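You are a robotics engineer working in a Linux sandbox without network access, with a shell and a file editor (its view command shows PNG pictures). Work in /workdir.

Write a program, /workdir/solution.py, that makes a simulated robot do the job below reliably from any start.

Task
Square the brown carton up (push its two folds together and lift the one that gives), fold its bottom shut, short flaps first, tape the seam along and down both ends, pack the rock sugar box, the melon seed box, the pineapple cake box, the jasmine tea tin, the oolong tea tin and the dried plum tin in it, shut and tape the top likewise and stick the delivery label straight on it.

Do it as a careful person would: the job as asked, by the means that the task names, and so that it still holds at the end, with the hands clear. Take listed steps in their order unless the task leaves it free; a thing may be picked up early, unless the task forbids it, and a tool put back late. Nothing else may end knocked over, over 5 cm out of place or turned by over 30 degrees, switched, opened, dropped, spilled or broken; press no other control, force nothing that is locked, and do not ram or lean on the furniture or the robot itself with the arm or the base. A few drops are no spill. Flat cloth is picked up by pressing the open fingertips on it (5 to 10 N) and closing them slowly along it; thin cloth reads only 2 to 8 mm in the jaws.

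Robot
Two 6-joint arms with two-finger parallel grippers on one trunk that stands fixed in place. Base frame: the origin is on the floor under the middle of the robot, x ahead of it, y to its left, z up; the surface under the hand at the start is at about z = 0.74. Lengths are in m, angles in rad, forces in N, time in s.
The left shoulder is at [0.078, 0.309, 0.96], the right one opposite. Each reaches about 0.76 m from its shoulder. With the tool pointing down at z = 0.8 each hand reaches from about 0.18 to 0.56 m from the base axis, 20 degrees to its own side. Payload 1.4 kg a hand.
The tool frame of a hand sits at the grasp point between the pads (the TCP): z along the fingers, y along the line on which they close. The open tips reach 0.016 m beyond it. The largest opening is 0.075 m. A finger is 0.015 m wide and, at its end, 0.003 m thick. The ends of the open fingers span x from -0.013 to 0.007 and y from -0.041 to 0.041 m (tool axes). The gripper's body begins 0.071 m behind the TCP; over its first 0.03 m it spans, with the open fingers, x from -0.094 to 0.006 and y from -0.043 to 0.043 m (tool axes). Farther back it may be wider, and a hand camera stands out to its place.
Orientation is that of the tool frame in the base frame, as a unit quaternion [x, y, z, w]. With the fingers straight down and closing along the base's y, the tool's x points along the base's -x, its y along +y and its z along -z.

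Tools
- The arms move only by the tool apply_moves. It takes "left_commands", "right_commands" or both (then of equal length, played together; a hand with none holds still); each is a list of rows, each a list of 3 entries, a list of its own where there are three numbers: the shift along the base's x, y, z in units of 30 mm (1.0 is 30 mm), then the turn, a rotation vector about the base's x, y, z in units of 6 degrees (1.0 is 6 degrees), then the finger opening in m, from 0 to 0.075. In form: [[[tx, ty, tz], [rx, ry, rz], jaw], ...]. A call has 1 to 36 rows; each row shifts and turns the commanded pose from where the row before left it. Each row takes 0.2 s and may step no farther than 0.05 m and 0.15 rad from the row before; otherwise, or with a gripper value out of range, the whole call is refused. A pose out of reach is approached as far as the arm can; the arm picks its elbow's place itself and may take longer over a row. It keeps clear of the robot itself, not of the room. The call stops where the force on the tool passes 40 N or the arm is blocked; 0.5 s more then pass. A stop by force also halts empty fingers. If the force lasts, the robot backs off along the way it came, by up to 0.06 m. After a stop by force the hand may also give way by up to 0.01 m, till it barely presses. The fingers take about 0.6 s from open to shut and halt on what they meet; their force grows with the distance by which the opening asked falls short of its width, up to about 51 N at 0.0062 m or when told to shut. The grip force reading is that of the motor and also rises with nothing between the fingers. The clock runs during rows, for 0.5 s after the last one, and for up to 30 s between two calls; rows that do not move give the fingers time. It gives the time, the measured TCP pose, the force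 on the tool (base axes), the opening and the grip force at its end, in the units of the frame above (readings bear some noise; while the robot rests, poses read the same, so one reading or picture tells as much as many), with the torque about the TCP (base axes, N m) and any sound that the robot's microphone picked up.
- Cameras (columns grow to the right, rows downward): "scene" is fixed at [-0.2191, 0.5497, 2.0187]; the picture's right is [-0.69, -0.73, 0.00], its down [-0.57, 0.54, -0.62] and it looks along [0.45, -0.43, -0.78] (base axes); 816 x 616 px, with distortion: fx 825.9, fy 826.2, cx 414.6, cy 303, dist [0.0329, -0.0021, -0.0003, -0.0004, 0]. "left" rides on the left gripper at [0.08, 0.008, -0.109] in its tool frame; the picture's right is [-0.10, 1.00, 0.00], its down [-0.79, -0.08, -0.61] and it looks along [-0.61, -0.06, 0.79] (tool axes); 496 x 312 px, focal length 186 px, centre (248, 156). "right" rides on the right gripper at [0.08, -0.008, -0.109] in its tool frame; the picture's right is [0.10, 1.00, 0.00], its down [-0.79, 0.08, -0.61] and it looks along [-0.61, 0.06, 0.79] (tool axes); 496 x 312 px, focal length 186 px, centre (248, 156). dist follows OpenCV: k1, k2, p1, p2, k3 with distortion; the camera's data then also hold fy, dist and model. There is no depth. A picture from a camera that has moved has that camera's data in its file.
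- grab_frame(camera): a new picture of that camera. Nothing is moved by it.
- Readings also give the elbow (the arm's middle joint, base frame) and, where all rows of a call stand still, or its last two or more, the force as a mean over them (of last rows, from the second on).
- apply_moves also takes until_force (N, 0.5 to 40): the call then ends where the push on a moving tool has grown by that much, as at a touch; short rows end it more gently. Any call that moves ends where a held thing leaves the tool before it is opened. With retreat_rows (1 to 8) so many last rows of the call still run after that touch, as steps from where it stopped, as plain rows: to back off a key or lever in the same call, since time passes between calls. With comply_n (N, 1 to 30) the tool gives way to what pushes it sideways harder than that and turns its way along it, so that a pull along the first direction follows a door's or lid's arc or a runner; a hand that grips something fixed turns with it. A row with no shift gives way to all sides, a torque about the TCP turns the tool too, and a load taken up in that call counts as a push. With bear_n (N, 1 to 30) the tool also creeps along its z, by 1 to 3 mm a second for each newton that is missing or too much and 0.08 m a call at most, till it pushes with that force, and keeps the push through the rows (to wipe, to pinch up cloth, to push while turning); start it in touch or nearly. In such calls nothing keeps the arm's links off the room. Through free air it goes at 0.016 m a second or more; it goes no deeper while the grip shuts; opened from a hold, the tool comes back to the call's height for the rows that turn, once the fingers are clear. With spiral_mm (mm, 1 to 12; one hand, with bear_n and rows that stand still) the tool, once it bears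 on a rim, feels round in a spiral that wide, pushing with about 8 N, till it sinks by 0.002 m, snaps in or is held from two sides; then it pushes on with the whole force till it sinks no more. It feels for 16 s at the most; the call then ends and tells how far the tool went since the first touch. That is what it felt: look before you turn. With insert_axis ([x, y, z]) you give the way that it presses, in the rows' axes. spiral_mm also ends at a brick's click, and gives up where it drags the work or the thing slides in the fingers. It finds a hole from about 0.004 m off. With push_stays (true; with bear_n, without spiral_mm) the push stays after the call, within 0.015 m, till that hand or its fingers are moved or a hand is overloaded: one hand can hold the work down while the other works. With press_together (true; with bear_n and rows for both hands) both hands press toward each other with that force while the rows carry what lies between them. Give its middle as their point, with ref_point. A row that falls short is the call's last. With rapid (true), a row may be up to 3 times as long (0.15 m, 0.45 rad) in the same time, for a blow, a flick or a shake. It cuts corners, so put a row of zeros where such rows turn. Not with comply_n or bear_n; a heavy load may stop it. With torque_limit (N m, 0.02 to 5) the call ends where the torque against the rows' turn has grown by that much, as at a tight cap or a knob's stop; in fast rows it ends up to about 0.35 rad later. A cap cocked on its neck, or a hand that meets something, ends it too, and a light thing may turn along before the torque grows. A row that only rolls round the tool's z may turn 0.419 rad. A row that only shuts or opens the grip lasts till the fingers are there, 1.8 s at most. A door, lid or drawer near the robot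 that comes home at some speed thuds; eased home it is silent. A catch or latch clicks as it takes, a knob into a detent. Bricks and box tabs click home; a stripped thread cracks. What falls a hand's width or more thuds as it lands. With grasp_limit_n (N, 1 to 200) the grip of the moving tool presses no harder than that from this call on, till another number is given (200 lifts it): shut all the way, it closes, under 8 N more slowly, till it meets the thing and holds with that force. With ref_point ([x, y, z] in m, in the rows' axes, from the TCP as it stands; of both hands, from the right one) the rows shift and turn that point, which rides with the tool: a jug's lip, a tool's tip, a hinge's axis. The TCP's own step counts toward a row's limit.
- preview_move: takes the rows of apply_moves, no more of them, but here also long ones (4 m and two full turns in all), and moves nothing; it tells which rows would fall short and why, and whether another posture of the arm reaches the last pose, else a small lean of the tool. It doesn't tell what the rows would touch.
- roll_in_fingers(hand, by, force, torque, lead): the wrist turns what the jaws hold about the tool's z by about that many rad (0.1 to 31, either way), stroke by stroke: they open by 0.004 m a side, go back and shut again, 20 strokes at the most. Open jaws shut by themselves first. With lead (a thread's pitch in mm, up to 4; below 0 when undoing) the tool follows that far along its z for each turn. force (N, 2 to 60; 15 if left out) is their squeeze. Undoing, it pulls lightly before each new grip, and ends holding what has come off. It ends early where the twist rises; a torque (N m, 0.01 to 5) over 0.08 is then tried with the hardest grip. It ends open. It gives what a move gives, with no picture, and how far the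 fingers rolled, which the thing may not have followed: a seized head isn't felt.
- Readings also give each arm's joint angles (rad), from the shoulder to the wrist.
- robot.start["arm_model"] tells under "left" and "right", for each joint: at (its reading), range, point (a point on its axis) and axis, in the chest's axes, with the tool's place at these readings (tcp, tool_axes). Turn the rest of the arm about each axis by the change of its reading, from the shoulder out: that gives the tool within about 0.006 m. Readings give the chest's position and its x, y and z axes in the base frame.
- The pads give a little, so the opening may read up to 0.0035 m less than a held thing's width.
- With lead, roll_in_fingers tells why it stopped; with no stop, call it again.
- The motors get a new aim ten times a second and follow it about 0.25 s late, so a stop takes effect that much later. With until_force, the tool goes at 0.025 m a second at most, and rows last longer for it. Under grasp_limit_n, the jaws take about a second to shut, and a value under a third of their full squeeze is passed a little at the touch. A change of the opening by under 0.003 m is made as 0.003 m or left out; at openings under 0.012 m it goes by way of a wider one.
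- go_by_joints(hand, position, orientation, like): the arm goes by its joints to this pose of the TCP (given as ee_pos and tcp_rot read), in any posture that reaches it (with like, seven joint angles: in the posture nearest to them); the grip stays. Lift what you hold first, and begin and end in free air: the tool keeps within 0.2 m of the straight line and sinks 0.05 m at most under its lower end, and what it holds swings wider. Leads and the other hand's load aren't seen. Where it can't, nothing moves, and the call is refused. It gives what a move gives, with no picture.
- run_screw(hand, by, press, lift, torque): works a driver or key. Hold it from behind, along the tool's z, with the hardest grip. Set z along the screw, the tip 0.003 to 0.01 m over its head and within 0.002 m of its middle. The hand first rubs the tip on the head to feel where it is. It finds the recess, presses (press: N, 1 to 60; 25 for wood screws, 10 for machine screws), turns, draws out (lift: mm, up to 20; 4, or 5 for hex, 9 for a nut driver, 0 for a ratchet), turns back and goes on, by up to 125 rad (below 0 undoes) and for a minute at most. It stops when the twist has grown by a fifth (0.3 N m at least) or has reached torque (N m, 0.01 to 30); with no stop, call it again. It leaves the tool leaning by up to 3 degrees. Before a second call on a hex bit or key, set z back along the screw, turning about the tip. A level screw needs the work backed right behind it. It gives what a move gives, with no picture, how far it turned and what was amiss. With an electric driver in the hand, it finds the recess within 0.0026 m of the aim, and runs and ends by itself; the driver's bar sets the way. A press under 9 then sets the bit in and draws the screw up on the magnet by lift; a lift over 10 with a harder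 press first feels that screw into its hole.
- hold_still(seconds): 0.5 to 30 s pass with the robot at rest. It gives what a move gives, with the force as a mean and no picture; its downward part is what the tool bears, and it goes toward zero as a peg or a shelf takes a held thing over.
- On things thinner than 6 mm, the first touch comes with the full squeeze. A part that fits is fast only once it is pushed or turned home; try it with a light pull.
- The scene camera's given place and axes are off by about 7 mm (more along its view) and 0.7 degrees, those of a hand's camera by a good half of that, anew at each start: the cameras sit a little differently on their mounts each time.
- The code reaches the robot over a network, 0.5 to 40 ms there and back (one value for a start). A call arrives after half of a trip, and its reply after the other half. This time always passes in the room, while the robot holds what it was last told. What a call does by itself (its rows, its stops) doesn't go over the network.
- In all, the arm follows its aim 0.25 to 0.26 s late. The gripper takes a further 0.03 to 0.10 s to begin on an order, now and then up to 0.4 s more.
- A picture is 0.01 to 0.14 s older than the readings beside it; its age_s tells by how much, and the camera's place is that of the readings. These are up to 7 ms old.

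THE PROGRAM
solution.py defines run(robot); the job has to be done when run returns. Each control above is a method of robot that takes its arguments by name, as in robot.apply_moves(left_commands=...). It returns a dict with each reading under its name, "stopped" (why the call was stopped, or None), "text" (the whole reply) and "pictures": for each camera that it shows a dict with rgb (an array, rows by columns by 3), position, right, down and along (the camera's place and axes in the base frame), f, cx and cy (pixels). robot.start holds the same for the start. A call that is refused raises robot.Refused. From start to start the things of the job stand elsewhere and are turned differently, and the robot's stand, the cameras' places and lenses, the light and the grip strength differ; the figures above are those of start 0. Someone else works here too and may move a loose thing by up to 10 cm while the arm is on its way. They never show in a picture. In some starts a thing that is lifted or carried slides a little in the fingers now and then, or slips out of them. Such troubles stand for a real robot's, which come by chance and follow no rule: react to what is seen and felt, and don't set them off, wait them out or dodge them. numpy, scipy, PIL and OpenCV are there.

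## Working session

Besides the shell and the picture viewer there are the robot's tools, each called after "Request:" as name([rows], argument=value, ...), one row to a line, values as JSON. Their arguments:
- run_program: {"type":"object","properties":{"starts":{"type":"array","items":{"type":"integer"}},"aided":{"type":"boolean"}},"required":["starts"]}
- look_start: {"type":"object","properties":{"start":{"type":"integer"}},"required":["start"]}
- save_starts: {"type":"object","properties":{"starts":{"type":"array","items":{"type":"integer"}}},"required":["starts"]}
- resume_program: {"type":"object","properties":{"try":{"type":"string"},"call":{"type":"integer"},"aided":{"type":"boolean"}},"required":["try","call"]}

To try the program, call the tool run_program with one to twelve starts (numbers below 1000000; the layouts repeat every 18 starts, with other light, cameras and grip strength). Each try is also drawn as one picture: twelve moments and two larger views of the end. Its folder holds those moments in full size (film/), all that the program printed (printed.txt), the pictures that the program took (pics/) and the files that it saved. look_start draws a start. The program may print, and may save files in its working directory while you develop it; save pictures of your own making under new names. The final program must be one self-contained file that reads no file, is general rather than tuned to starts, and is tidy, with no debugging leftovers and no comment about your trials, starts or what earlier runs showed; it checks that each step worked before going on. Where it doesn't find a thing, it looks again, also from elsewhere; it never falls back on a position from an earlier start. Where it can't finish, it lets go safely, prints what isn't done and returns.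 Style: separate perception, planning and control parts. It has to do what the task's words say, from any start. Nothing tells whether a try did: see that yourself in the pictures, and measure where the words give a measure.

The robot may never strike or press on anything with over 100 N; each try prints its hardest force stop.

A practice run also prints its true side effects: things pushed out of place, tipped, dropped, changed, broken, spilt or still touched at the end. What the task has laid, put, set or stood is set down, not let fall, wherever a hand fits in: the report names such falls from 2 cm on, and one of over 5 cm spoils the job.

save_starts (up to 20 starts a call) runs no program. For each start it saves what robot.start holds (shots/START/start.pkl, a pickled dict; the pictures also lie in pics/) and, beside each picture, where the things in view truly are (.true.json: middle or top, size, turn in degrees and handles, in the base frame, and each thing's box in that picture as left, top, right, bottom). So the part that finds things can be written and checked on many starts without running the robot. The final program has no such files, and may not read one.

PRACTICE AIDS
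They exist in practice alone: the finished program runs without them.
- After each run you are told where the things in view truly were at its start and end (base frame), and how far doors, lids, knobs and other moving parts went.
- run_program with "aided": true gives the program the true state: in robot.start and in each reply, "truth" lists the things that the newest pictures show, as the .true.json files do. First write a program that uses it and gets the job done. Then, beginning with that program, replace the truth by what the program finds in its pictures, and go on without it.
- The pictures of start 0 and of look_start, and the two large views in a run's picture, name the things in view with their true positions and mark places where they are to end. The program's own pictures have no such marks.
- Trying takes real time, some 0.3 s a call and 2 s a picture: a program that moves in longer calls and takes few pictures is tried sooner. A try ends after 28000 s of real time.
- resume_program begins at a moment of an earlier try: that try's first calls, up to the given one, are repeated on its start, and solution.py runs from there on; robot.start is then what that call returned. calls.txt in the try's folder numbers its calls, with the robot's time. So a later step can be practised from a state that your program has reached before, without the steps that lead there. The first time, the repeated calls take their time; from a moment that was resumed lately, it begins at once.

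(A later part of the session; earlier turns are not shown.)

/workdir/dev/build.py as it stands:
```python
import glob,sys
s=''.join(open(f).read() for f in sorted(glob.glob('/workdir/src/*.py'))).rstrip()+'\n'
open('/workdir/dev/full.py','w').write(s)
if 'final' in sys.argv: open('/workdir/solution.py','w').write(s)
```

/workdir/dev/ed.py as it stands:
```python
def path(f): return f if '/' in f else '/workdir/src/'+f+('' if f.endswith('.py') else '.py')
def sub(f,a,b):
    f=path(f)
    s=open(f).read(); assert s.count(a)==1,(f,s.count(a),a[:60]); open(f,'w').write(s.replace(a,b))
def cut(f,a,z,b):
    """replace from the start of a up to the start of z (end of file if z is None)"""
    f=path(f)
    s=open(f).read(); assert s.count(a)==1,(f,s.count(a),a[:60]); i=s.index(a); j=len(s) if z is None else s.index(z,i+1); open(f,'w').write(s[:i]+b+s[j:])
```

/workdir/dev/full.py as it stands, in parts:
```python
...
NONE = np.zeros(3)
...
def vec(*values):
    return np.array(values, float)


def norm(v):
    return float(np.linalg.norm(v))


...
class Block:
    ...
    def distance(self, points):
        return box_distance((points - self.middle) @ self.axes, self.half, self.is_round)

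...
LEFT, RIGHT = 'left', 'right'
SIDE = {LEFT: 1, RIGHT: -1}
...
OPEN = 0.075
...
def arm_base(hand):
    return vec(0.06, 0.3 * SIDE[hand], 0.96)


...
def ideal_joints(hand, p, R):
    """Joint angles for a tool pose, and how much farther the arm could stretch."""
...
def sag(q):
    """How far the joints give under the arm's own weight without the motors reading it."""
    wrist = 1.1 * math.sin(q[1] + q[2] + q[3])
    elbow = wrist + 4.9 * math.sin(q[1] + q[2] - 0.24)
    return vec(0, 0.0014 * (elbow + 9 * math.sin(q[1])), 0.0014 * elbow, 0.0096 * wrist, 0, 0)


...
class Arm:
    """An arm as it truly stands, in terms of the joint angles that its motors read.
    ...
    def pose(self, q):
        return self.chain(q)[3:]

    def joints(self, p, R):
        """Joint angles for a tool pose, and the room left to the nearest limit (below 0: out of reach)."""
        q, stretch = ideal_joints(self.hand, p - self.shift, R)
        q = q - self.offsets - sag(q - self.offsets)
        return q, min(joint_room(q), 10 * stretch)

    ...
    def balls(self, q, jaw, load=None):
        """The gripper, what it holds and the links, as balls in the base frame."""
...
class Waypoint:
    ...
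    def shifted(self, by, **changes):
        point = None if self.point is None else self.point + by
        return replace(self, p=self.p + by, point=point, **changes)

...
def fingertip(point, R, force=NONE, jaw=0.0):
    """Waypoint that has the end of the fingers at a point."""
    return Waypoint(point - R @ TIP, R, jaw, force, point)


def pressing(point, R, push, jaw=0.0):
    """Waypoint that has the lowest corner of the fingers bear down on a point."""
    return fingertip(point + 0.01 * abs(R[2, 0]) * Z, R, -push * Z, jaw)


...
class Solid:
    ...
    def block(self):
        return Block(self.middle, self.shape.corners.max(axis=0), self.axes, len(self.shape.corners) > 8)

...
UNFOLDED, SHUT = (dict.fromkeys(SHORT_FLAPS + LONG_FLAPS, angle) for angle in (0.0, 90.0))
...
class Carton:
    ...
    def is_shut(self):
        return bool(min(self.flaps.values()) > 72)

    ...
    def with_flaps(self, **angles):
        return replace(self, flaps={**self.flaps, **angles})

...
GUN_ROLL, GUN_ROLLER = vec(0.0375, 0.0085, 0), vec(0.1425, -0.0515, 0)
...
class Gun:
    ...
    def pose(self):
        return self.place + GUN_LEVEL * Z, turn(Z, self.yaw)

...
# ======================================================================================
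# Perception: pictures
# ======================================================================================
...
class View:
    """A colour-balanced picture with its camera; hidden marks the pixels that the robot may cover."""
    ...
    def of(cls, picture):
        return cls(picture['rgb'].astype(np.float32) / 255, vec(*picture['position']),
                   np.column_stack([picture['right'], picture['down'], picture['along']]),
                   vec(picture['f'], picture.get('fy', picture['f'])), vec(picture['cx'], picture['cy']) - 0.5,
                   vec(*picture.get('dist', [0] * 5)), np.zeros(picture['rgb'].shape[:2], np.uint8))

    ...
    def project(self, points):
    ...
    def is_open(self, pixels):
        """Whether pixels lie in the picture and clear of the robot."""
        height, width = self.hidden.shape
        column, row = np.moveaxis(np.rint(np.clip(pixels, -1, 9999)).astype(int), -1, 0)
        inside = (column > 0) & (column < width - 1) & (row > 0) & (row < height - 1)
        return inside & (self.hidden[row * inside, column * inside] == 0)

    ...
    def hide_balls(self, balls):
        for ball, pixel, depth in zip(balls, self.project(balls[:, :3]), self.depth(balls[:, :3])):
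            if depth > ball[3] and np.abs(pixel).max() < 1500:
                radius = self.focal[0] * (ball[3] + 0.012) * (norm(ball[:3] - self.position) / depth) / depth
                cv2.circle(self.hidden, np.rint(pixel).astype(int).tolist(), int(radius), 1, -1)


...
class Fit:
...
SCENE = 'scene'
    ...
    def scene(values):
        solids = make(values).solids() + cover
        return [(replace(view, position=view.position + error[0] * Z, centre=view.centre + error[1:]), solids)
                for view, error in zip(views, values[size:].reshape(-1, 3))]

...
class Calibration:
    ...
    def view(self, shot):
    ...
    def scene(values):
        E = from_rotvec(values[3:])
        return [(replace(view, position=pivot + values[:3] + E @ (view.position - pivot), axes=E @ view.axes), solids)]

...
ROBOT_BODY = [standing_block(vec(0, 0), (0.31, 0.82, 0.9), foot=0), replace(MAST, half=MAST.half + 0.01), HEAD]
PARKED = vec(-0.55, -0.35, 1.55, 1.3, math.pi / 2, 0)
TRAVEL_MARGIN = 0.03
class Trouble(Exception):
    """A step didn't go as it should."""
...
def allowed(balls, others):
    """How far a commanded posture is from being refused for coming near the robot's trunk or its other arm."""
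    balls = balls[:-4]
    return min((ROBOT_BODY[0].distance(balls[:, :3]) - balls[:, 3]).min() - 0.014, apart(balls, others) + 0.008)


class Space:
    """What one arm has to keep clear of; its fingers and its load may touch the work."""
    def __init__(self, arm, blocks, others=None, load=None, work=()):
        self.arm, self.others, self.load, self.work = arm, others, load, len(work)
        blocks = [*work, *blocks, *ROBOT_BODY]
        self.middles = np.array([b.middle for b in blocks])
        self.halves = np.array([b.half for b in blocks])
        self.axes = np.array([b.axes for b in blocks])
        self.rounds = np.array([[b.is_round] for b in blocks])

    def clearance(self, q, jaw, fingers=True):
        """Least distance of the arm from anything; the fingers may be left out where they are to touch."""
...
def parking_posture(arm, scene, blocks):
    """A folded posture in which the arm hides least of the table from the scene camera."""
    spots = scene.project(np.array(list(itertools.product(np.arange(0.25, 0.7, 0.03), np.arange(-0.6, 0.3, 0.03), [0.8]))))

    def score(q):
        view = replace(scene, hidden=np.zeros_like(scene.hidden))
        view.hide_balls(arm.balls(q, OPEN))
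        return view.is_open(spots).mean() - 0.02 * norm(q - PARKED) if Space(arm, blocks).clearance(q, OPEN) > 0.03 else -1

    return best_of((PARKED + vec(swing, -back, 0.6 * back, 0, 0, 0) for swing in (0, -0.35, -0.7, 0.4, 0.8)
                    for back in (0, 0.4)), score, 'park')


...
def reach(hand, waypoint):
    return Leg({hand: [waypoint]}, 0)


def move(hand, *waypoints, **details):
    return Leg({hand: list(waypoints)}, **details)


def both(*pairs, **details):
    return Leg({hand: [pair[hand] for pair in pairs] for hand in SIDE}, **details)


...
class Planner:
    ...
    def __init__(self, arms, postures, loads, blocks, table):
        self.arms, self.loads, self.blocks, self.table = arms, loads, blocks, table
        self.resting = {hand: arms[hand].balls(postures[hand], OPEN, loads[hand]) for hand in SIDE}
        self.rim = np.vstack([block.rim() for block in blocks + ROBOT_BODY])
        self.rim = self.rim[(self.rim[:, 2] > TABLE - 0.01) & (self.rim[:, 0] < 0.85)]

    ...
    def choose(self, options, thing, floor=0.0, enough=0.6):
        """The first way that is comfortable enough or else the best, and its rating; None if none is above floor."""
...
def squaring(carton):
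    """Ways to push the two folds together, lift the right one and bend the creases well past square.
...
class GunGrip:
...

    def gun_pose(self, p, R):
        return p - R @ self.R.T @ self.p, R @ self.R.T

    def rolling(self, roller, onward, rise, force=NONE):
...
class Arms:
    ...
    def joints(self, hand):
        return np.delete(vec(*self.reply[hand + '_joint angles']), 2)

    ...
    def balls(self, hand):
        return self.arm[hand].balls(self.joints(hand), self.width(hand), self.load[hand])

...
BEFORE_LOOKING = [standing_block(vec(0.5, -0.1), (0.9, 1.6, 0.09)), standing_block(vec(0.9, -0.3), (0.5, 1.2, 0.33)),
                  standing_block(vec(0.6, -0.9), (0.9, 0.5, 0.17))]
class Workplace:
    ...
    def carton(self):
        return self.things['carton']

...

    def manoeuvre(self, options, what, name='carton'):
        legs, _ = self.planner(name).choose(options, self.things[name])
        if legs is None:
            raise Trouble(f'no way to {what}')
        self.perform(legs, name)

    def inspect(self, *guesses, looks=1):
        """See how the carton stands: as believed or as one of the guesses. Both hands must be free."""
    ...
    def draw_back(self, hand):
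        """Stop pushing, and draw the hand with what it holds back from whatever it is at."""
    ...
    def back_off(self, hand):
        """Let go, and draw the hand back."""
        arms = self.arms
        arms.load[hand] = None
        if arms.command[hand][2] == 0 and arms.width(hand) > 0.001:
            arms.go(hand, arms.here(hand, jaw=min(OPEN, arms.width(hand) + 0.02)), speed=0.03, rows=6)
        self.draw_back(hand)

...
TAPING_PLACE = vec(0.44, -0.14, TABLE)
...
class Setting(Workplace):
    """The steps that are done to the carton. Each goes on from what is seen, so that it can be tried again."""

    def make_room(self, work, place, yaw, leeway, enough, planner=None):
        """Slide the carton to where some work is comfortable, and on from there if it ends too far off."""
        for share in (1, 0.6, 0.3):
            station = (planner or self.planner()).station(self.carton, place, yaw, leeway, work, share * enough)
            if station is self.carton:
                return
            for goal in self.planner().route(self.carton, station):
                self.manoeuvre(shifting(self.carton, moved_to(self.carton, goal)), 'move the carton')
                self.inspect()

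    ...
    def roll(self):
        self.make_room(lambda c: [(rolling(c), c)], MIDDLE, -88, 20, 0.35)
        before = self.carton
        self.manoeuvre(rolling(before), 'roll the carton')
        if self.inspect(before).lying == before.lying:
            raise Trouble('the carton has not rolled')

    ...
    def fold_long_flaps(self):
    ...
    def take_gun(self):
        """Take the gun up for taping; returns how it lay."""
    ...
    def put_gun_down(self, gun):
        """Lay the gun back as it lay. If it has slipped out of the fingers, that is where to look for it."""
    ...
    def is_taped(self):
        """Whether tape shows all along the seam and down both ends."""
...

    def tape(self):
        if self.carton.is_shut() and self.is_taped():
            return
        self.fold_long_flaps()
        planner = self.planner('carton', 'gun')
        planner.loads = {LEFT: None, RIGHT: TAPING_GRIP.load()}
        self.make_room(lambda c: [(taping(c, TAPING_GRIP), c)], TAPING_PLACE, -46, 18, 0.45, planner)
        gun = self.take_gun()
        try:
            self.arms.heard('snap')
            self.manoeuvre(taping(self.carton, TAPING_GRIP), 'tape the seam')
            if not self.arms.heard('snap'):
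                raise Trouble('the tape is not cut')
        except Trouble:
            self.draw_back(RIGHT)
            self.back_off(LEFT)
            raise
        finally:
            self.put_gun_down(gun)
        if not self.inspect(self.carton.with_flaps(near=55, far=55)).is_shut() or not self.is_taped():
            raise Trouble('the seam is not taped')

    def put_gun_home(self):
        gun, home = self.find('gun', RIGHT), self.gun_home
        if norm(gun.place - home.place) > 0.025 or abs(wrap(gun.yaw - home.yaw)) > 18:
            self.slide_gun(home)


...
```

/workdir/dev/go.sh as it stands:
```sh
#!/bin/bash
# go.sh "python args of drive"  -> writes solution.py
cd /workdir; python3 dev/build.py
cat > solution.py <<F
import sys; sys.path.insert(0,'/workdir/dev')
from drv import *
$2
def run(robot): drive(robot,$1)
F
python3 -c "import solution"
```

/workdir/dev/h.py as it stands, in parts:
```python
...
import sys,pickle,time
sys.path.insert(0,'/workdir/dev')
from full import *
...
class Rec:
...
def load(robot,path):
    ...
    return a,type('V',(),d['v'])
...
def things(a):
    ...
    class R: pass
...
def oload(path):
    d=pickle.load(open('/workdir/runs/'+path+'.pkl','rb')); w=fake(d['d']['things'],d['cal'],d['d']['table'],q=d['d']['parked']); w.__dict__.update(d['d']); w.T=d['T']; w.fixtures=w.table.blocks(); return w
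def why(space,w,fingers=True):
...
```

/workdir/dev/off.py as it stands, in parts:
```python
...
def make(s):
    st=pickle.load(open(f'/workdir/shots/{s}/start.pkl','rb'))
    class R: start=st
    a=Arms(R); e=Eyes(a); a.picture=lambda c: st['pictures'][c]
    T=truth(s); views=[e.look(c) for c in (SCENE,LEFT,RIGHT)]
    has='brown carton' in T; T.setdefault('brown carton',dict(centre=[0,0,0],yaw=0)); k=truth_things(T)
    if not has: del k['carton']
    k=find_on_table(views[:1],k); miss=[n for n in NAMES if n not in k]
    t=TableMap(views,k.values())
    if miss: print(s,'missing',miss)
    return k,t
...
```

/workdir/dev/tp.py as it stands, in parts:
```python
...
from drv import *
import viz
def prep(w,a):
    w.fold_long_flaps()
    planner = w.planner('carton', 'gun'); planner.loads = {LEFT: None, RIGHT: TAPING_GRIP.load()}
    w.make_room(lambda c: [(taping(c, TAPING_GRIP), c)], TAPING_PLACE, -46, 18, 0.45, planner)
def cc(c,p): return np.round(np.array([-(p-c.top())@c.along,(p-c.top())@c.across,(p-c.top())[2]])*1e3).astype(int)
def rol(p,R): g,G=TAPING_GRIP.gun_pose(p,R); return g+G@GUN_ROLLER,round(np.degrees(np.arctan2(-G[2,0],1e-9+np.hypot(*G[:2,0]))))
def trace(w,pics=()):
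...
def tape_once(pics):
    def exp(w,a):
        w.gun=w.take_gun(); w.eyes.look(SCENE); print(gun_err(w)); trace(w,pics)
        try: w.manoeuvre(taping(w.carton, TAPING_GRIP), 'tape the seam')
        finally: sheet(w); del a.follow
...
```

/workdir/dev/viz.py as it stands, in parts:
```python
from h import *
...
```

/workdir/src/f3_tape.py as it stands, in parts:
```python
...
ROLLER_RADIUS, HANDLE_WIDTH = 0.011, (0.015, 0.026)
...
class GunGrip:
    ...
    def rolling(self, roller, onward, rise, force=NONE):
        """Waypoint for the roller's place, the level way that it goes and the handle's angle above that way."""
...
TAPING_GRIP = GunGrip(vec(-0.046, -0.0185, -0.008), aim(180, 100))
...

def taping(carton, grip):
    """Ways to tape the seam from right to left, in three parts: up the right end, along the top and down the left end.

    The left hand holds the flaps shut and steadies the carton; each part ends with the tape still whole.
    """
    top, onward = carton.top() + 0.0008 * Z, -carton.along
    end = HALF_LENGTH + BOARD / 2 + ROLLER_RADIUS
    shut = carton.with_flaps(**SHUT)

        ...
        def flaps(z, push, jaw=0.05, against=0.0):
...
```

```bash
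cd /workdir; cat dev/ed.py; python3 - <<'E'
import re
p='/workdir/src/f3_tape.py'
s=open(p).read()
i=s.index('def taping(carton, grip):')
s=s[:i]+'''ROLLER_END = HALF_LENGTH + BOARD / 2 + ROLLER_RADIUS     # where the roller is when it bears on an end wall


def on_seam(carton, onward=0.0, across=0.0, up=0.0):
    """A point given from the middle of the shut flaps; onward is the way of taping, from right to left."""
    return carton.top() + 0.0008 * Z - onward * carton.along + across * carton.across + up * Z


def roller_at(carton, onward, up, rise, forward=0.0, down=0.0):
    """Waypoint that has the gun's roller in line with the seam, and pushes with it."""
    return TAPING_GRIP.rolling(on_seam(carton, onward, 0, up), -carton.along, rise, -forward * carton.along - down * Z)


def on_flaps(carton, up, push, jaw=0.05, across=0.0, against=0.0):
    """Waypoint that has the left fingers over the long flaps, and pushes down and against the way of taping."""
    pitch = GRIPPING_PITCH - np.interp(up, [0.02, 0.09], [0, 18])
    return fingertip(on_seam(carton, 0.05, across, up), aim(carton.yaw, pitch), against * carton.along - push * Z, jaw)


def shutting(carton):
    """The legs that press both long flaps shut with the open left hand.

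    A flap that stands so steep that a finger might miss it is first pressed down by itself.
    """
    legs = [reach(LEFT, on_flaps(carton, 0.09, 0, 0))]
    for side, out in ((FAR, 1), (NEAR, -1)):
        def down(across, up, push=0):
            return on_flaps(carton, up, push, 0, out * across)

        if carton.flaps[side] < 48:
            legs += [move(LEFT, down(0.04, 0.085), down(0.04, 0.056), down(0.03, 0.035, 3), down(0.022, 0.02, 5),
                          down(0.02, 0.005, 6), rows=3, hold=3),
                     move(LEFT, down(0.02, 0.02), down(0.028, 0.05), down(0.028, 0.085), rows=2)]
    closing = [(0.005, 0), (0.005, 6)] if carton.is_shut() else [(0.035, 2, OPEN), (0.02, 7, 0.065), (0.012, 9, 0.05)]
    return legs + [move(LEFT, on_flaps(carton, 0.085, 0, OPEN), on_flaps(carton, 0.06, 0, OPEN), rows=3, exact=True),
                   move(LEFT, *(on_flaps(carton, *stage) for stage in closing), on_flaps(carton, 0.005, 12), rows=4,
                        slack=0.018, after=carton.with_flaps(**SHUT))]


def taping_on(carton, sound=None):
    """Ways to lay the tape up the right end and along the top, while the left hand holds the flaps shut."""
    def along_top(places, rise):
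        return [roller_at(carton, onward, ROLLER_RADIUS, rise, 1, 7) for onward in places]

    for swing in (50, 35):
        def edge(push, up=0.0):
            return pressing(on_seam(carton, 0.02, 0.064, up), aim(carton.yaw - swing, 42), push)

        yield [
            reach(RIGHT, roller_at(carton, -ROLLER_END - 0.035, 0.03, 100)),
            move(RIGHT, roller_at(carton, -ROLLER_END - 0.02, -0.05, 100), exact=True),
            *shutting(carton),
            both(*({LEFT: on_flaps(carton, 0.005, 12, against=max(0, push - 2.5)),
                    RIGHT: roller_at(carton, -ROLLER_END, up, 100, push)} for up, push in (
                (-0.05, 0), (-0.05, 6), (-0.05, 6), (-0.032, 6), (-0.014, 6), (-0.002, 5), (0.008, 1))), rows=4, sound=sound),
            move(RIGHT, roller_at(carton, -ROLLER_END, 0.026, 95), roller_at(carton, -0.1, 0.023, 90),
                 roller_at(carton, -0.1, ROLLER_RADIUS, 85, 0, 7), *along_top((-0.075, -0.05), 80), rows=4, sound=sound),
            move(LEFT, on_flaps(carton, 0.007, 0), on_flaps(carton, 0.05, 0).shifted(-0.03 * carton.along), rows=3),
            move(LEFT, edge(0, 0.04), edge(0), edge(7), rows=4),
            move(RIGHT, *along_top((-0.025, 0, 0.025, 0.05, 0.075), 75), *along_top([0.1], 60), rows=4, sound=sound),
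            move(LEFT, edge(0), edge(0, 0.02), rows=3)]


def taping_off(carton, sound=None, sunk=0.0):
    """Ways to lay the tape down the left end and cut it, while the left hand steadies the carton.

    sunk is how much lower the roller seems to be than it is, as felt on the top.
    """
    def roller(beyond, up, rise, back=0.0, down=0.0):
        return roller_at(carton, ROLLER_END + beyond, up - sunk, rise, -back, down)

    for steady, swing, low in itertools.product((GRIPPING_PITCH, 40), (50, 35), (30, 38)):
        def brace(push, up=0.0, against=0.0):
            spot = pressing(on_seam(carton, 0.03, 0.038, up), aim(carton.yaw - swing, steady - 200 * up), push)
            return replace(spot, force=spot.force - against * carton.along)

        firm = steady == GRIPPING_PITCH
        stages = [{LEFT: brace(12, 0, (1 + 1.5 * firm) * push / 5), RIGHT: roller(0, up, low, push * (1 + 0.25 * firm))}
                  for up, push in ((-0.014, 2), (-0.015, 4.6), (-0.028, 4.6), (-0.044, 4.6), (-0.058, 4.6))]
        yield [
            move(RIGHT, roller(-0.016, 0.016, 43, 0, 1), roller(0.026, 0.022, low), roller(0.024, -0.016, low), rows=4),
            move(LEFT, brace(0, 0.02), brace(0), brace(12), rows=3),
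            both(*stages[:2], rows=4, slack=0.025), both(*stages[2:], rows=4, slack=0.025, sound=sound),
            move(RIGHT, *(roller(0, -0.058, rise, 4) for rise in (44, 50, 55, 60)), rows=4),
            both({LEFT: brace(12), RIGHT: roller(0.025, -0.052, 52)}, rows=4),
            move(LEFT, brace(0), brace(0, 0.04).shifted(0.025 * carton.across), rows=3)]


'''
open(p,'w').write(s)
E
cat src/f1_carton.py
```

```text
def path(f): return f if '/' in f else '/workdir/src/'+f+('' if f.endswith('.py') else '.py')
def sub(f,a,b):
    f=path(f)
    s=open(f).read(); assert s.count(a)==1,(f,s.count(a),a[:60]); open(f,'w').write(s.replace(a,b))
def cut(f,a,z,b):
    """replace from the start of a up to the start of z (end of file if z is None)"""
    f=path(f)
    s=open(f).read(); assert s.count(a)==1,(f,s.count(a),a[:60]); i=s.index(a); j=len(s) if z is None else s.index(z,i+1); open(f,'w').write(s[:i]+b+s[j:])
# ======================================================================================
# Planning: opening the carton and moving it about
# ======================================================================================

# The angle of the right wall, and the pushes on its fold, inward and down, that take it there.
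SQUEEZE = [(0, 15, 0), (2, 25, 0.5), (5, 27, 1.5), (10, 26, 2.7), (15, 24, 4), (20, 19, 5), (30, 14, 5), (42, 11, 6),
           (54, 8, 6.5), (66, 6.5, 8), (78, 5, 9), (90, 3, 12), (100, 1.2, 12)]
OVERBEND = [(110, 0, 10), (122, 0, 8), (130, 0, 7), (137, 0, 7)]
GIVES = 20                                  # the push at which the flat carton opens
CAUGHT = 20                                 # from this angle on the open fingers can catch the right fold


def between(a, b, step=0.03):
    """A thing on its way from one place to another, the ends included."""
    spin = wrap(b.yaw - a.yaw)
    count = 2 + int(max(norm(b.place - a.place) / step, abs(spin) / 10))
    return [replace(a, place=a.place + (b.place - a.place) * t, yaw=a.yaw + spin * t) for t in np.linspace(0, 1, count)]


def passing(a, b):
    """How the carton may come to rest on its way from one place and shape to another."""
    if a.lying != b.lying:
        return [b]
    if isinstance(b, FlatCarton):
        return between(a, b)
    a = a.opened(15) if isinstance(a, FlatCarton) else a
    first, last = (np.minimum([c.shear, *c.flaps.values()], [100] + [90] * 4) for c in (a, b))
    count = max(len(between(a, b)), 2 + int(np.abs(last - first).max() / 11))
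    return [replace(b, place=place, yaw=yaw, shear=shear, flaps=dict(zip(b.flaps, flaps))) for place, yaw, (shear, *flaps)
            in zip(*(np.linspace(*ends, count) for ends in ((a.place, b.place), (a.yaw, b.yaw), (first, last))))]


def moved_to(thing, goal):
    return replace(thing, place=goal.place, yaw=goal.yaw)


def riding(waypoint, a, b):
    """A waypoint that goes along with a thing from one place to another."""
    return waypoint.turned(turn(Z, b.yaw - a.yaw), a.place).shifted(b.place - a.place)


def inward(hand, yaw, lean, slant):
    """Tool frame with the fingers down, leaning toward the other hand along yaw and slanting away from the robot."""
    return aim(yaw + 90, 90 - slant) @ turn(X, SIDE[hand] * lean)


def outward(hand, point, pitch):
    """Tool frame with the fingers pointing straight away from the arm's base."""
    return aim(azimuth(point - arm_base(hand)), pitch)


def sliding(flat, goal):
    """Ways to slide the flat carton to a goal, with a fingertip bearing on each half."""
    pairs = [((-0.15, 0), (0.15, 0)), ((-0.11, 0), (0.11, 0)), ((-0.165, -0.09), (0.12, 0)), ((-0.15, 0), (0.15, 0.08))]
    for spots, *pitches in itertools.product(pairs, *[(72, GRIPPING_PITCH)] * 2):
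        def at(c, bear=0.0, up=0.0, drag=0.0):
            pair = {}
            for hand, spot, pitch in zip(SIDE, spots, pitches):
                point, first, last = (f.place + turn(Z, f.yaw) @ vec(*spot, 0) for f in (c, flat, goal))
                pair[hand] = replace(pressing(point + (flat.size[2] + up) * Z, outward(hand, point, pitch), 0),
                                     force=drag * (last - first) / max(0.02, norm(last - first)) - bear * Z)
            return pair

        yield [*(reach(hand, at(flat, up=0.07)[hand]) for hand in SIDE),
               both(at(flat, up=0.01)), both(at(flat, 5), rows=3),
               both(*(at(c, 5, drag=3.2) for c in between(flat, goal)), speed=0.05, rows=2, level=True, after=goal),
               both(at(goal), at(goal, up=0.07), rows=3)]


def astride(foot, along, R, angle, push=0.0, bear=0.0):
    """The open hand astride the right fold: one fingertip bears on the top wall, the other pushes from outside."""
    wall, jaw = 2 * HALF_WIDTH, 0.065
    top = BOARD + wall * sin(angle)
    up = top - jaw * R[2, 1]
    out = max(wall * cos(angle) - (top - up) * (R[:, 2] @ along) / R[2, 2], up * cos(angle) / sin(angle))
    outer = foot + (out + BOARD / 2) * along + up * Z
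    return replace(pressing(outer + jaw / 2 * R[:, 1], R, 0, jaw), force=-push * along - bear * Z,
                   point=at_height(outer + jaw * R[:, 1], outer[2]))


def squaring(carton):
    """Ways to push the two folds together, lift the right one and bend the creases well past square.

    The left fingertip is planted beside the left fold. The shut right hand starts the right fold on its way;
    then it catches it between its open fingers, to bear it over. The carton may stand open at the start.
    """
    flat, shear = carton.flattened(), carton.shear
    along, ahead = heading(flat.yaw), heading(flat.yaw + 90)
    swept = (standing_block(flat.place - 0.02 * along, (0.41, flat.size[1], 0.16), flat.yaw),
             standing_block(flat.fold(LEFT) - 0.055 * along, (0.11, flat.size[1], 0.11), flat.yaw, TABLE + 0.05))
    for offset, slant in itertools.product((0, -0.03, 0.03), (20, 32)):
        foot = flat.fold(RIGHT) - 0.149 * along + offset * ahead

        def stopping(angle, push=0.0):
            R = inward(LEFT, flat.yaw, np.interp(angle, [30, 90], [32, 42]), slant - 10)
            return replace(pressing(flat.fold(LEFT) - 0.008 * along + offset * ahead, R, 0),
                           force=0.85 * push * along - (3 + push / 3) * (push > 0) * Z)

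        def lifting(angle, push=0.0, bear=0.0):
            R = inward(RIGHT, flat.yaw, -np.interp(angle, [20, 90], [0, 15]), slant + angle / 18)
            tip = foot + (0.15 * cos(angle) + np.interp(angle, [20, 90], [0.003, 0.008])) * along
            return fingertip(tip + (0.15 * sin(angle) + np.interp(angle, [0, 10], [0.007, -0.004])) * Z, R,
                             -push * along - bear * Z)

        def bending(angle, *forces):
            return astride(foot, along, inward(RIGHT, flat.yaw, 22, slant - 5), angle, *forces)

        def squeezing(right, first, last, after):
            stages = [(first, 3, 2 * (first > 0))] + [stage for stage in SQUEEZE if first <= stage[0] <= last]
            return both(*({LEFT: stopping(*stage[:2]), RIGHT: right(*stage)} for stage in stages), rows=4, after=after)

        caught = max(CAUGHT, shear - 8)
        catching = bending(caught).shifted(0.008 * along)
        beside = {LEFT: stopping(shear).shifted(0.008 * Z), RIGHT: catching.shifted(0.05 * Z)}
        starting = []
        if shear < CAUGHT:
            starting = [replace(squeezing(lifting, shear, 78, flat.opened(78)), hold=1,
                                comfort=(STALL - Arm(RIGHT).lead(lifting(0, GIVES))) / 0.05),
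                        both(*({LEFT: stopping(angle, 3), RIGHT: lifting(angle).shifted(gap * along)}
                               for angle, gap in ((60, 0), (42, 0.005), (30, 0.025))), rows=2, after=flat.opened(30)),
                        move(RIGHT, lifting(30).shifted(0.025 * along + 0.06 * Z), beside[RIGHT].shifted(0.02 * Z))]
            beside[RIGHT] = lifting(shear).shifted((0.012 + shear / 4000) * along)
        yield [*(reach(hand, beside[hand].shifted(0.07 * Z)) for hand in SIDE), both(beside, exact=True, swept=swept),
               *starting, move(RIGHT, catching, after=flat.opened(caught)), squeezing(bending, caught, 100, flat.opened(100)),
               move(LEFT, *(stopping(100).shifted(up * Z - out * along) for up, out in ((0.004, 0), (0.05, 0.035), (0.19, 0.06)))),
               move(RIGHT, *(bending(*stage) for stage in OVERBEND), rows=4, hold=12, after=flat.opened(135)),
               move(RIGHT, bending(125, 0, 4), bending(110, 0, 3), bending(100, 0, 2), bending(93),
                    bending(93).shifted(0.06 * Z + 0.03 * along), rows=3, after=flat.opened(90))]


def dragging(carton, goal):
    """Ways to pinch an upright long flap and slide the carton to a goal."""
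    way = between(carton, goal)
    for pitch, along, side, flip, hand in itertools.product((85, 65, 45), (0, -0.06, 0.06), LONG_FLAPS, (0, 180), SIDE):
        if carton.flaps[side] < 20:
            grasp = on_flap(carton, side, Waypoint(carton.hinge(side)[0] + (FLAP - 0.015) * Z + along * carton.along,
                                                   aim(carton.yaw + flip, pitch), 0.04))
            end = riding(grasp, carton, goal)
            yield [reach(hand, grasp.shifted(0.07 * Z)), move(hand, grasp), pinch_card(hand, grasp),
                   move(hand, *(replace(riding(grasp, carton, c), jaw=0, force=0.5 * Z) for c in way), speed=0.06,
                        level=True, after=goal, swept=[c.hull() for c in way[1:]]),
                   release(hand, end), move(hand, end.shifted(0.07 * Z))]


def at_end(hand, point, yaw, lean, slant, push=0.0, gap=0.0, lift=0.0):
    """A hand with its fingertips at its end of the carton, in line with a point in the carton's middle."""
    return fingertip(point - SIDE[hand] * (HALF_LENGTH + 0.005 + gap) * heading(yaw), inward(hand, yaw, lean, slant),
                     SIDE[hand] * push * heading(yaw) + lift * Z)


def shoving(carton, goal):
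    """Ways to slide the carton to a goal between the fingertips of both hands."""
    way, height = between(carton, goal), carton.middle()[2] - TABLE + 0.01
    push = 7 if carton.taped and not carton.lying else 4.5
    leans = (35, 22) if carton.lying or min(carton.flaps[side] for side in SHORT_FLAPS) < 30 else (30, 20, 12)

    def handiest(hand, arm):
        def room(stance):
            return min(0.25, *(arm.aims(at_end(hand, c.point(up=height), c.yaw, *stance, push))[1] for c in (carton, goal)))

        return sorted(itertools.product(leans, (20, 0, 35, 50)), key=room, reverse=True)[:4]

    for stances in itertools.product(*(handiest(hand, Arm(hand)) for hand in SIDE)):
        def at(c, share, gap=0.0, back=0.0):
            pair = {hand: at_end(hand, c.point(up=height), c.yaw, *stance, share * push, gap) for hand, stance in zip(SIDE, stances)}
            return {hand: w.shifted(-back * w.R[:, 2]) for hand, w in pair.items()}

        yield [*(reach(hand, at(carton, 0, 0.016, 0.05)[hand]) for hand in SIDE),
               both(at(carton, 0, 0.014), at(carton, 1), rows=3),
               both(*(at(c, 1) for c in way), at(goal, 1), rows=2, level=True, after=goal, swept=[c.hull() for c in way[1:]]),
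               both(at(goal, 0, 0.014), at(goal, 0, 0.016, 0.05), rows=2)]


def shifting(carton, goal):
    """Ways to slide the carton to a goal, whatever its shape."""
    if isinstance(carton, FlatCarton):
        return sliding(carton, goal)
    return itertools.chain(() if carton.lying else dragging(carton, goal), shoving(carton, goal))


def rolling(carton):
    """Ways to take the carton between the fingertips at its centre of mass and roll it over its far edge.

    The hands lift it and turn it through most of the way in the air; the table takes it round the rest.
    """
    grip, hull = carton.balance() - 0.005 * carton.across, carton.hull()
    high, back = grip[2] - TABLE, ((hull.corners() - grip) @ carton.across).max()
    radius, start = math.hypot(back, high), azimuth((-back, high))
    after = replace(carton, lying=False) if carton.lying else replace(carton, lying=True, taped=True, flaps=UNFOLDED)
    bear = 2 if after.taped else 1.5    # the open flaps take less
    for first, drift, lean in itertools.product((65, 55), (0, -0.02, -0.04), (42, 33)):
        def at(point, turned, push, gap=0.0, lift=0.0):
            """An untaped carton tends to fold up again; a skewed grip holds it square."""
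            skew = (0 if after.taped else 0.007) * (cos(turned) * Z + sin(turned) * carton.across)
            return {hand: at_end(hand, point - SIDE[hand] * skew, carton.yaw, lean, max(5, first - turned), push, gap, lift)
                    for hand in SIDE}

        def arc(turned):
            edge = at_height(grip, TABLE) + (drift - high) * carton.across
            return edge + radius * (cos(start - turned) * carton.across + sin(start - turned) * Z)

        def in_air(share):
            height = radius * max(sin(start - spin * share - ahead) for ahead in (-10, 5, 20)) + 0.01
            return at(at_height(grip + (arc(lands) - grip) * share, TABLE + height), spin * share, 9, lift=0.8)

        spin, lands, end = first - 5, first - 13, arc(90)
        after = replace(after, place=at_height(after.place + end - after.balance(), TABLE))
        over_edge = [at(arc(turned) - 0.003 * Z, max(spin, turned), 9, lift=-bear) for turned in (lands, (lands + 90) / 2, 90, 90)]
        upper = standing_block(grip + drift / 2 * carton.across, (0.23, 2 * radius, 0.2), carton.yaw, TABLE + 0.09)
        yield [*(reach(hand, at(grip + 0.07 * Z, 15, 0, 0.035)[hand]) for hand in SIDE),
               both(at(grip, 0, 0, 0.012), exact=True),
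               both(at(grip, 0, 3), at(grip, 0, 9), rows=3, slack=0.022),
               both(*map(in_air, np.linspace(0, 1, 6)), *over_edge, speed=0.06, rows=3, after=after,
                    swept=(upper, after.hull()), comfort=(spin - (start - 90) + 16) / 30),
               both(at(end, 90, 0), at(end, 90, 0, 0.015), rows=3),
               both(at(end + 0.07 * Z, first - 25, 0, 0.04))]
```

```bash
cd /workdir; cat > /tmp/e.py <<'E'
import sys; sys.path.insert(0,'/workdir/dev')
from ed import *
sub('f3_tape','''    def gun_pose(self, p, R):
        return p - R @ self.R.T @ self.p, R @ self.R.T
''','''    def roller(self, p, R):
        """Where the roller is at a pose of the tool."""
        return p + R @ self.R.T @ (GUN_ROLLER - self.p)
''')
sub('h_work','''    def manoeuvre(self, options, what, name='carton'):
        legs, _ = self.planner(name).choose(options, self.things[name])''','''    def manoeuvre(self, options, what, name='carton', floor=0.0):
        legs, _ = self.planner(name).choose(options, self.things[name], floor)''')
cut('i_setup','    def tape(self):','    def put_gun_home','''    def lay_tape(self):
        """With the gun in hand, run it over the seam. Where tape lies already, none is heard to come off the roll."""
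        arms, sound = self.arms, None if self.tape_begun else 'rip'
        self.tape_begun, arms.sounds = True, []
        self.manoeuvre(taping_on(self.carton, sound), 'tape the seam')
        sunk = (on_seam(self.carton, up=ROLLER_RADIUS) - TAPING_GRIP.roller(*arms.pose(RIGHT)))[2]
        self.manoeuvre(taping_off(self.carton, sound, sunk), 'tape the left end', floor=-0.5)

    def tape(self):
        if not (self.carton.is_shut() and self.is_taped()):
            self.fold_long_flaps()
            planner = self.planner('carton', 'gun')
            planner.loads = {LEFT: None, RIGHT: TAPING_GRIP.load()}
            self.make_room(lambda c: [(taping_on(c), c), (taping_off(c), c.with_flaps(**SHUT))], TAPING_PLACE, -46, 18, 0.45,
                           planner)
            gun = self.take_gun()
            try:
                self.lay_tape()
            except Trouble:
                self.draw_back(RIGHT)
                self.back_off(LEFT)
                raise
            finally:
                self.put_gun_down(gun)
            if not self.inspect(self.carton.with_flaps(near=55, far=55)).is_shut() or not self.is_taped():
                raise Trouble('the seam is not taped')
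        self.tape_begun = False

''')
sub('i_setup','''so that it can be tried again."""
''','''so that it can be tried again."""

    tape_begun = False      # whether the seam that is worked on may have some tape on it
''')
sub('/workdir/dev/tp.py',"lambda c: [(taping(c, TAPING_GRIP), c)]","lambda c: [(taping_on(c), c),(taping_off(c), c.with_flaps(**SHUT))]")
sub('/workdir/dev/tp.py',"import viz\n","import viz\ndef gun_pose(p,R): return p - R @ TAPING_GRIP.R.T @ TAPING_GRIP.p, R @ TAPING_GRIP.R.T\n")
s=open('/workdir/dev/tp.py').read().replace('TAPING_GRIP.gun_pose','gun_pose').replace("w.manoeuvre(taping(w.carton, TAPING_GRIP), 'tape the seam')","w.lay_tape()").replace("taping(w.carton, TAPING_GRIP)","taping_on(w.carton)")
open('/workdir/dev/tp.py','w').write(s)
E
python3 /tmp/e.py; grep -n "gun_pose\|taping(" src/*.py dev/dry*.py; python3 dev/build.py; cat > /tmp/t.py <<'E'
import sys; sys.path.insert(0,'/workdir/dev')
from h import *
w=oload('096_start37/trouble'); P=w.planner(); legs,r=P.choose(squaring(w.carton),w.carton); print(r,w.carton)
wp=legs[2].chains[RIGHT][0]; arm=w.arms.arm[RIGHT]; print('offsets',np.degrees(arm.offsets),arm.shift)
q=arm.joints(wp.p,wp.R)[0]; print(np.degrees(q))
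def ideal_balls(hand,q,jaw):
    a=Arm(hand); a.shift=NONE; return a.balls(q-sag(q),jaw)
for b in (arm.balls(q,0),ideal_balls(RIGHT,q,0)):
    d=ROBOT_BODY[0].distance(b[:,:3])-b[:,3]; i=np.argsort(d[:-4])[:3]; print(i-len(b),d[i],b[i]); print(' base',np.sort((np.linalg.norm(b[:-7,:3]-arm_base(RIGHT),axis=1)-b[:-7,3]))[:3])
E
python3 /tmp/t.py; grep -h -o "the arm would meet[a-z' ]*" runs/*/printed.txt runs/*/log.txt | sort | uniq -c; grep -l "would meet" runs/*/printed.txt runs/*/log.txt; sed -n 40,44p runs/096_start37/calls.txt | cut -c1-300
```

```text
0.397485669087598 FlatCarton(place=array([ 0.376, -0.195,  0.74 ]), yaw=np.float64(-110.90891117554307))
offsets [-0.385 -2.048 -0.134  1.258 -1.79   1.988] [ 0.002 -0.006 -0.015]
[-16.818   9.881 149.716   0.547  93.057   1.495]
[-16 -15 -14] [0.016 0.05  0.073] [[ 0.191 -0.34   0.836  0.02 ]
 [ 0.217 -0.35   0.863  0.012]
 [ 0.24  -0.358  0.883  0.012]]
 base [0.165 0.168 0.171]
[-16 -15 -14] [0.014 0.049 0.072] [[ 0.189 -0.339  0.846  0.02 ]
 [ 0.216 -0.347  0.873  0.012]
 [ 0.239 -0.354  0.892  0.012]]
 base [0.157 0.168 0.172]
      2 the arm would meet the other arm
      2 the arm would meet the other arm 
      5 the arm would meet the robot's body
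      3 the arm would meet the robot's body 
runs/011_start15/printed.txt
runs/054_start10/printed.txt
runs/077_start0/printed.txt
runs/084_start20/printed.txt
runs/096_start37/printed.txt
runs/099_start45/printed.txt
runs/080_start19/log.txt
runs/096_start37/log.txt
runs/096_start45/log.txt
40 104.8 s apply_moves
41 105.6 s apply_moves
42 106.3 s apply_moves
43 108.6 s apply_moves
44 112.8 s apply_moves
```

```bash
cd /workdir; cat > /tmp/t.py <<'E'
import sys; sys.path.insert(0,'/workdir/dev')
from h import *
d=pickle.load(open('/workdir/runs/099_start45/trouble.pkl','rb')); w=oload('099_start45/trouble')
def ideal_balls(hand,q,jaw):
    a=Arm(hand); a.shift=NONE; return a.balls(q-sag(q),jaw)
print({h:np.degrees(w.parked[h]).round() for h in SIDE})
c=d['command']; qr=ideal_joints(RIGHT,*c[RIGHT][:2])[0]; print(np.degrees(qr).round(), c[LEFT][0])
for up in (0,0.014,0.03,0.044):
    ql=ideal_joints(LEFT,c[LEFT][0]+up*Z,c[LEFT][1])[0]
    for bl,br in ((ideal_balls(LEFT,ql,0.04),ideal_balls(RIGHT,qr,OPEN)),(w.arms.arm[LEFT].balls(ql,0.04),w.arms.arm[RIGHT].balls(qr,OPEN))):
        o=np.linalg.norm(bl[:,None,:3]-br[:,:3],axis=-1)-bl[:,3:]-br[:,3]; i,j=np.unravel_index(o.argmin(),o.shape); print(up,o.min().round(4),i-len(bl),j-len(br),bl[i],br[j])
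E
python3 /tmp/t.py; grep -h "would meet" runs/077_start0/printed.txt runs/080_start19/log.txt runs/054_start10/printed.txt| cut -c1-200
```

```text
{'left': array([-32., -20.,  89.,  74.,  90.,   0.]), 'right': array([ 14., -20.,  89.,  74.,  90.,   0.])}
[ 14. -20.  89.  74.  90.   0.] [ 0.34  -0.167  1.008]
0 0.0036 -11 -28 [ 0.321 -0.139  1.211  0.033] [ 0.314 -0.184  1.232  0.013]
0 0.0081 -11 -28 [ 0.326 -0.131  1.206  0.033] [ 0.309 -0.183  1.208  0.013]
0.014 -0.0002 -11 -28 [ 0.321 -0.139  1.225  0.033] [ 0.314 -0.184  1.232  0.013]
0.014 0.0093 -11 -28 [ 0.326 -0.131  1.22   0.033] [ 0.309 -0.183  1.208  0.013]
0.03 0.0005 -11 -28 [ 0.321 -0.139  1.241  0.033] [ 0.314 -0.184  1.232  0.013]
0.03 0.0126 -26 -36 [ 0.321 -0.162  1.149  0.02 ] [ 0.3   -0.191  1.174  0.011]
0.044 0.0036 -26 -42 [ 0.317 -0.171  1.169  0.02 ] [ 0.297 -0.196  1.162  0.009]
0.044 0.0065 -26 -36 [ 0.321 -0.162  1.163  0.02 ] [ 0.3   -0.191  1.174  0.011]
TROUBLE right hand out of reach, approached as far as the arm can: row 14 (row 14: the arm would meet the other arm | _play:2040 < by_joints:2087 < travel_to:2183 < travel:2186 < perform:2206 call 707
Trying again: left hand out of reach, approached as far as the arm can: row 21 (row 21: the arm would meet the other arm.
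right hand out of reach, approached as far as the arm can: row 14 (row 14: the arm would meet the robot's body; short by 0.008 m and 0.105 rad)
```

```bash
cd /workdir; cat dev/dryall.py | cut -c1-200; cat > /tmp/t.py <<'E'
import sys,glob; sys.path.insert(0,'/workdir/dev')
from h import *
for s in (0,3,5,9,11,14):
    st=pickle.load(open(f'/workdir/shots/{s}/start.pkl','rb')); scene=View.of(st['pictures'][SCENE]); print(s,scene.position)
    spots = scene.project(np.array(list(itertools.product(np.arange(0.25, 0.7, 0.03), np.arange(-0.6, 0.3, 0.03), [0.8]))))
    for h in SIDE:
        arm=Arm(h); out=[]
        for back in (0,0.4):
          for swing in (-0.7,-0.35,0,0.4,0.8):
            q=PARKED + vec(swing, -back, 0.6 * back, 0, 0, 0); view = replace(scene, hidden=np.zeros_like(scene.hidden)); view.hide_balls(arm.balls(q, OPEN))
            out.append(view.is_open(spots).mean() if Space(arm,BEFORE_LOOKING).clearance(q,OPEN)>0.03 else -1)
        print('  ',h,np.round(out,2))
E
python3 /tmp/t.py
```

```text
"""dry runs of real surveys: dryall.py [-v] starts"""
from dry import *
import glob
def ck(s): return sorted(glob.glob(f'/workdir/runs/*_start{s}/0.pkl'))[-1][14:-4]
def go(s):
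    try: play(ck(s),[],'-v' not in sys.argv)
    except Exception: print(s,traceback.format_exc()[-500:])
if __name__=='__main__':
    import multiprocessing; multiprocessing.Pool(2).map(go,[int(x) for x in sys.argv[1:] if x!='-v'] or [s for s in range(19,37) if glob.glob(f'/workdir/runs/*_start{s}/0.pkl')],1)

def stuck(s):
    w=oload(ck(s)); w.things,w.packed,w.arms.load=pickle.load(open(f'/tmp/dry_{s}.pkl','rb')); return w
0 [-0.219  0.55   2.019]
   left [0.87 0.85 0.8  0.74 0.74 0.88 0.86 0.83 0.8  0.81]
   right [0.99 1.   1.   1.   0.93 1.   1.   1.   0.99 0.95]
3 [ 0.178 -0.069  1.913]
   left [1. 1. 1. 1. 1. 1. 1. 1. 1. 1.]
   right [1.   1.   0.95 0.85 0.83 1.   1.   0.97 0.96 0.96]
5 [0.224 0.213 1.917]
   left [1.   1.   1.   1.   0.93 1.   1.   1.   1.   0.99]
   right [1.   1.   1.   0.95 0.89 1.   1.   1.   0.98 0.98]
9 [ 0.09  -0.261  1.958]
   left [1. 1. 1. 1. 1. 1. 1. 1. 1. 1.]
   right [1.   0.95 0.85 0.82 0.83 1.   0.98 0.94 0.93 0.93]
11 [0.105 0.042 1.826]
   left [1.   1.   1.   1.   0.99 1.   1.   1.   1.   1.  ]
   right [1.   1.   0.99 0.89 0.76 1.   1.   0.97 0.93 0.91]
14 [ 0.094 -0.046  1.812]
   left [1. 1. 1. 1. 1. 1. 1. 1. 1. 1.]
   right [1.   1.   0.96 0.84 0.72 1.   0.99 0.95 0.91 0.89]
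```

```bash
cd /workdir; cat > /tmp/e.py <<'E'
import sys; sys.path.insert(0,'/workdir/dev')
from ed import *
sub('e_travel','''for swing in (0, -0.35, -0.7, 0.4, 0.8)
                    for back in (0, 0.4)), score, 'park')''','''for swing in (0, -0.35, -0.7)
                    for back in (0, 0.4)), score, 'park')''')
sub('e_travel','''PARKED = vec(''','''KEPT_OFF = [replace(block, half=block.half + 0.018) for block in ROBOT_BODY[:1]] + ROBOT_BODY[1:]   # nearer moves are refused
PARKED = vec(''')
sub('e_travel','''return min((ROBOT_BODY[0].distance(balls[:, :3]) - balls[:, 3]).min() - 0.014, apart''','''return min((KEPT_OFF[0].distance(balls[:, :3]) - balls[:, 3]).min() + 0.003, apart''')
sub('e_travel','blocks = [*work, *blocks, *ROBOT_BODY]','blocks = [*work, *blocks, *KEPT_OFF]')
sub('f0_plan','''arms[hand].balls(postures[hand], OPEN, loads[hand]) for''','''arms[hand].balls(postures[hand], OPEN, loads[hand]) + vec(0, 0, 0, 0.02) for''')
sub('/workdir/dev/h.py',"w.__dict__.update(d['d']); w.T=d['T'];","w.__dict__.update(d['d']); w.parked={h:np.minimum(q,[PARKED[0],9,9,9,9,9]) for h,q in w.parked.items()}; w.T=d['T'];")
E
python3 /tmp/e.py; python3 dev/build.py; cat runs/096_start43/log.txt | cut -c1-250; dev/go.sh "[prep,tape_once((5,12,16))],'096_start{s}/3',verbose=0" "from tp import *"
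```

```text
0 survey call 33 cpu 18 cart(-1,4,-0) gun(-4,6,0) feed(-3,5,-1) rock(-1,7,-0) melo(-1,7,0) pine(-3,5,0) jasm(-1,6,0) oolo(-2,5,0) drie(-1,6,0)
   4 [ 398 -238  743] y-93 t1 sh2 B 0 -1 0 0 T 0 -1 0 -0 l e[-1  6 -3] F[ 0 -1 -4] r e[-3 -1 -3] F[-2 -3 -8]
   saw [ 394 -234  740] y-92 sh0  | true [ 397 -238  742] y-93 t0 sh2 B 0 0 0 0 T 0 -1 0 -0
   at leg 3 of 11 [ 398 -224  781] y-93 t20 sh13 B 0 0 0 0 T 0 -1 0 -0 [-5.  0. -1.] [ -2. -58.  13.] 0.0 0.0
Trying again: the right hand is not where it should be.
   recover at call 54 [ 398 -224  781] y-93 t20 sh13 B 0 0 0 0 T 0 -1 0 -0
Trying again: the carton is not to be seen as it should be.
   recover at call 67 [ 426 -165  760] y-96 t10 sh23 B 0 0 1 -0 T 0 -1 1 -0
   saw [ 425 -156  742] y-96 sh16 -3 -3 1 0 | true [ 426 -165  760] y-96 t10 sh23 B 0 0 1 -0 T 0 -1 1 -0
   3 [ 426 -165  760] y-96 t10 sh10 B -0 0 1 -0 T 0 -1 1 -0 l e[ -2 -23  20] F[ 1 -1  0] r e[ 2 23  4] F[0 0 0]
   saw [ 421 -158  742] y-93 sh11 -1 -3 -2 2 | true [ 426 -165  760] y-96 t10 sh10 B -0 0 1 -0 T 0 1 1 -0
   3 [ 426 -165  760] y-96 t10 sh8 B -0 0 1 0 T 0 1 1 -0 l e[ -5 -25  19] F[ 3 -1  0] r e[ 0 22  5] F[ 1 -1  0]
   saw [ 419 -153  742] y-92 sh8 -1 -2 -4 2 | true [ 426 -165  760] y-96 t10 sh7 B -0 0 1 0 T 0 1 1 -0
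   3 [ 426 -165  760] y-96 t10 sh6 B -0 0 1 0 T -0 1 1 -0 l e[ -3 -24  20] F[ 1 -2  1] r e[-1 23  5] F[1 0 0]
   saw [ 420 -150  742] y-92 sh7 1 -2 -4 4 | true [ 426 -165  760] y-96 t10 sh6 B -0 0 1 0 T -0 0 1 -0
   3 [ 426 -165  760] y-96 t10 sh5 B -0 0 1 0 T -0 0 1 -0 l e[ -3 -23  20] F[ 1 -1  0] r e[ 2 21  5] F[-1 -1  0]
   saw [ 419 -149  742] y-92 sh6 1 -1 -4 3 | true [ 426 -165  760] y-96 t10 sh5 B -0 0 1 0 T -0 0 0 -0
TROUBLE in 1 no way to square the carton up | manoeuvre:2446 < square_up:2608 call 125
```

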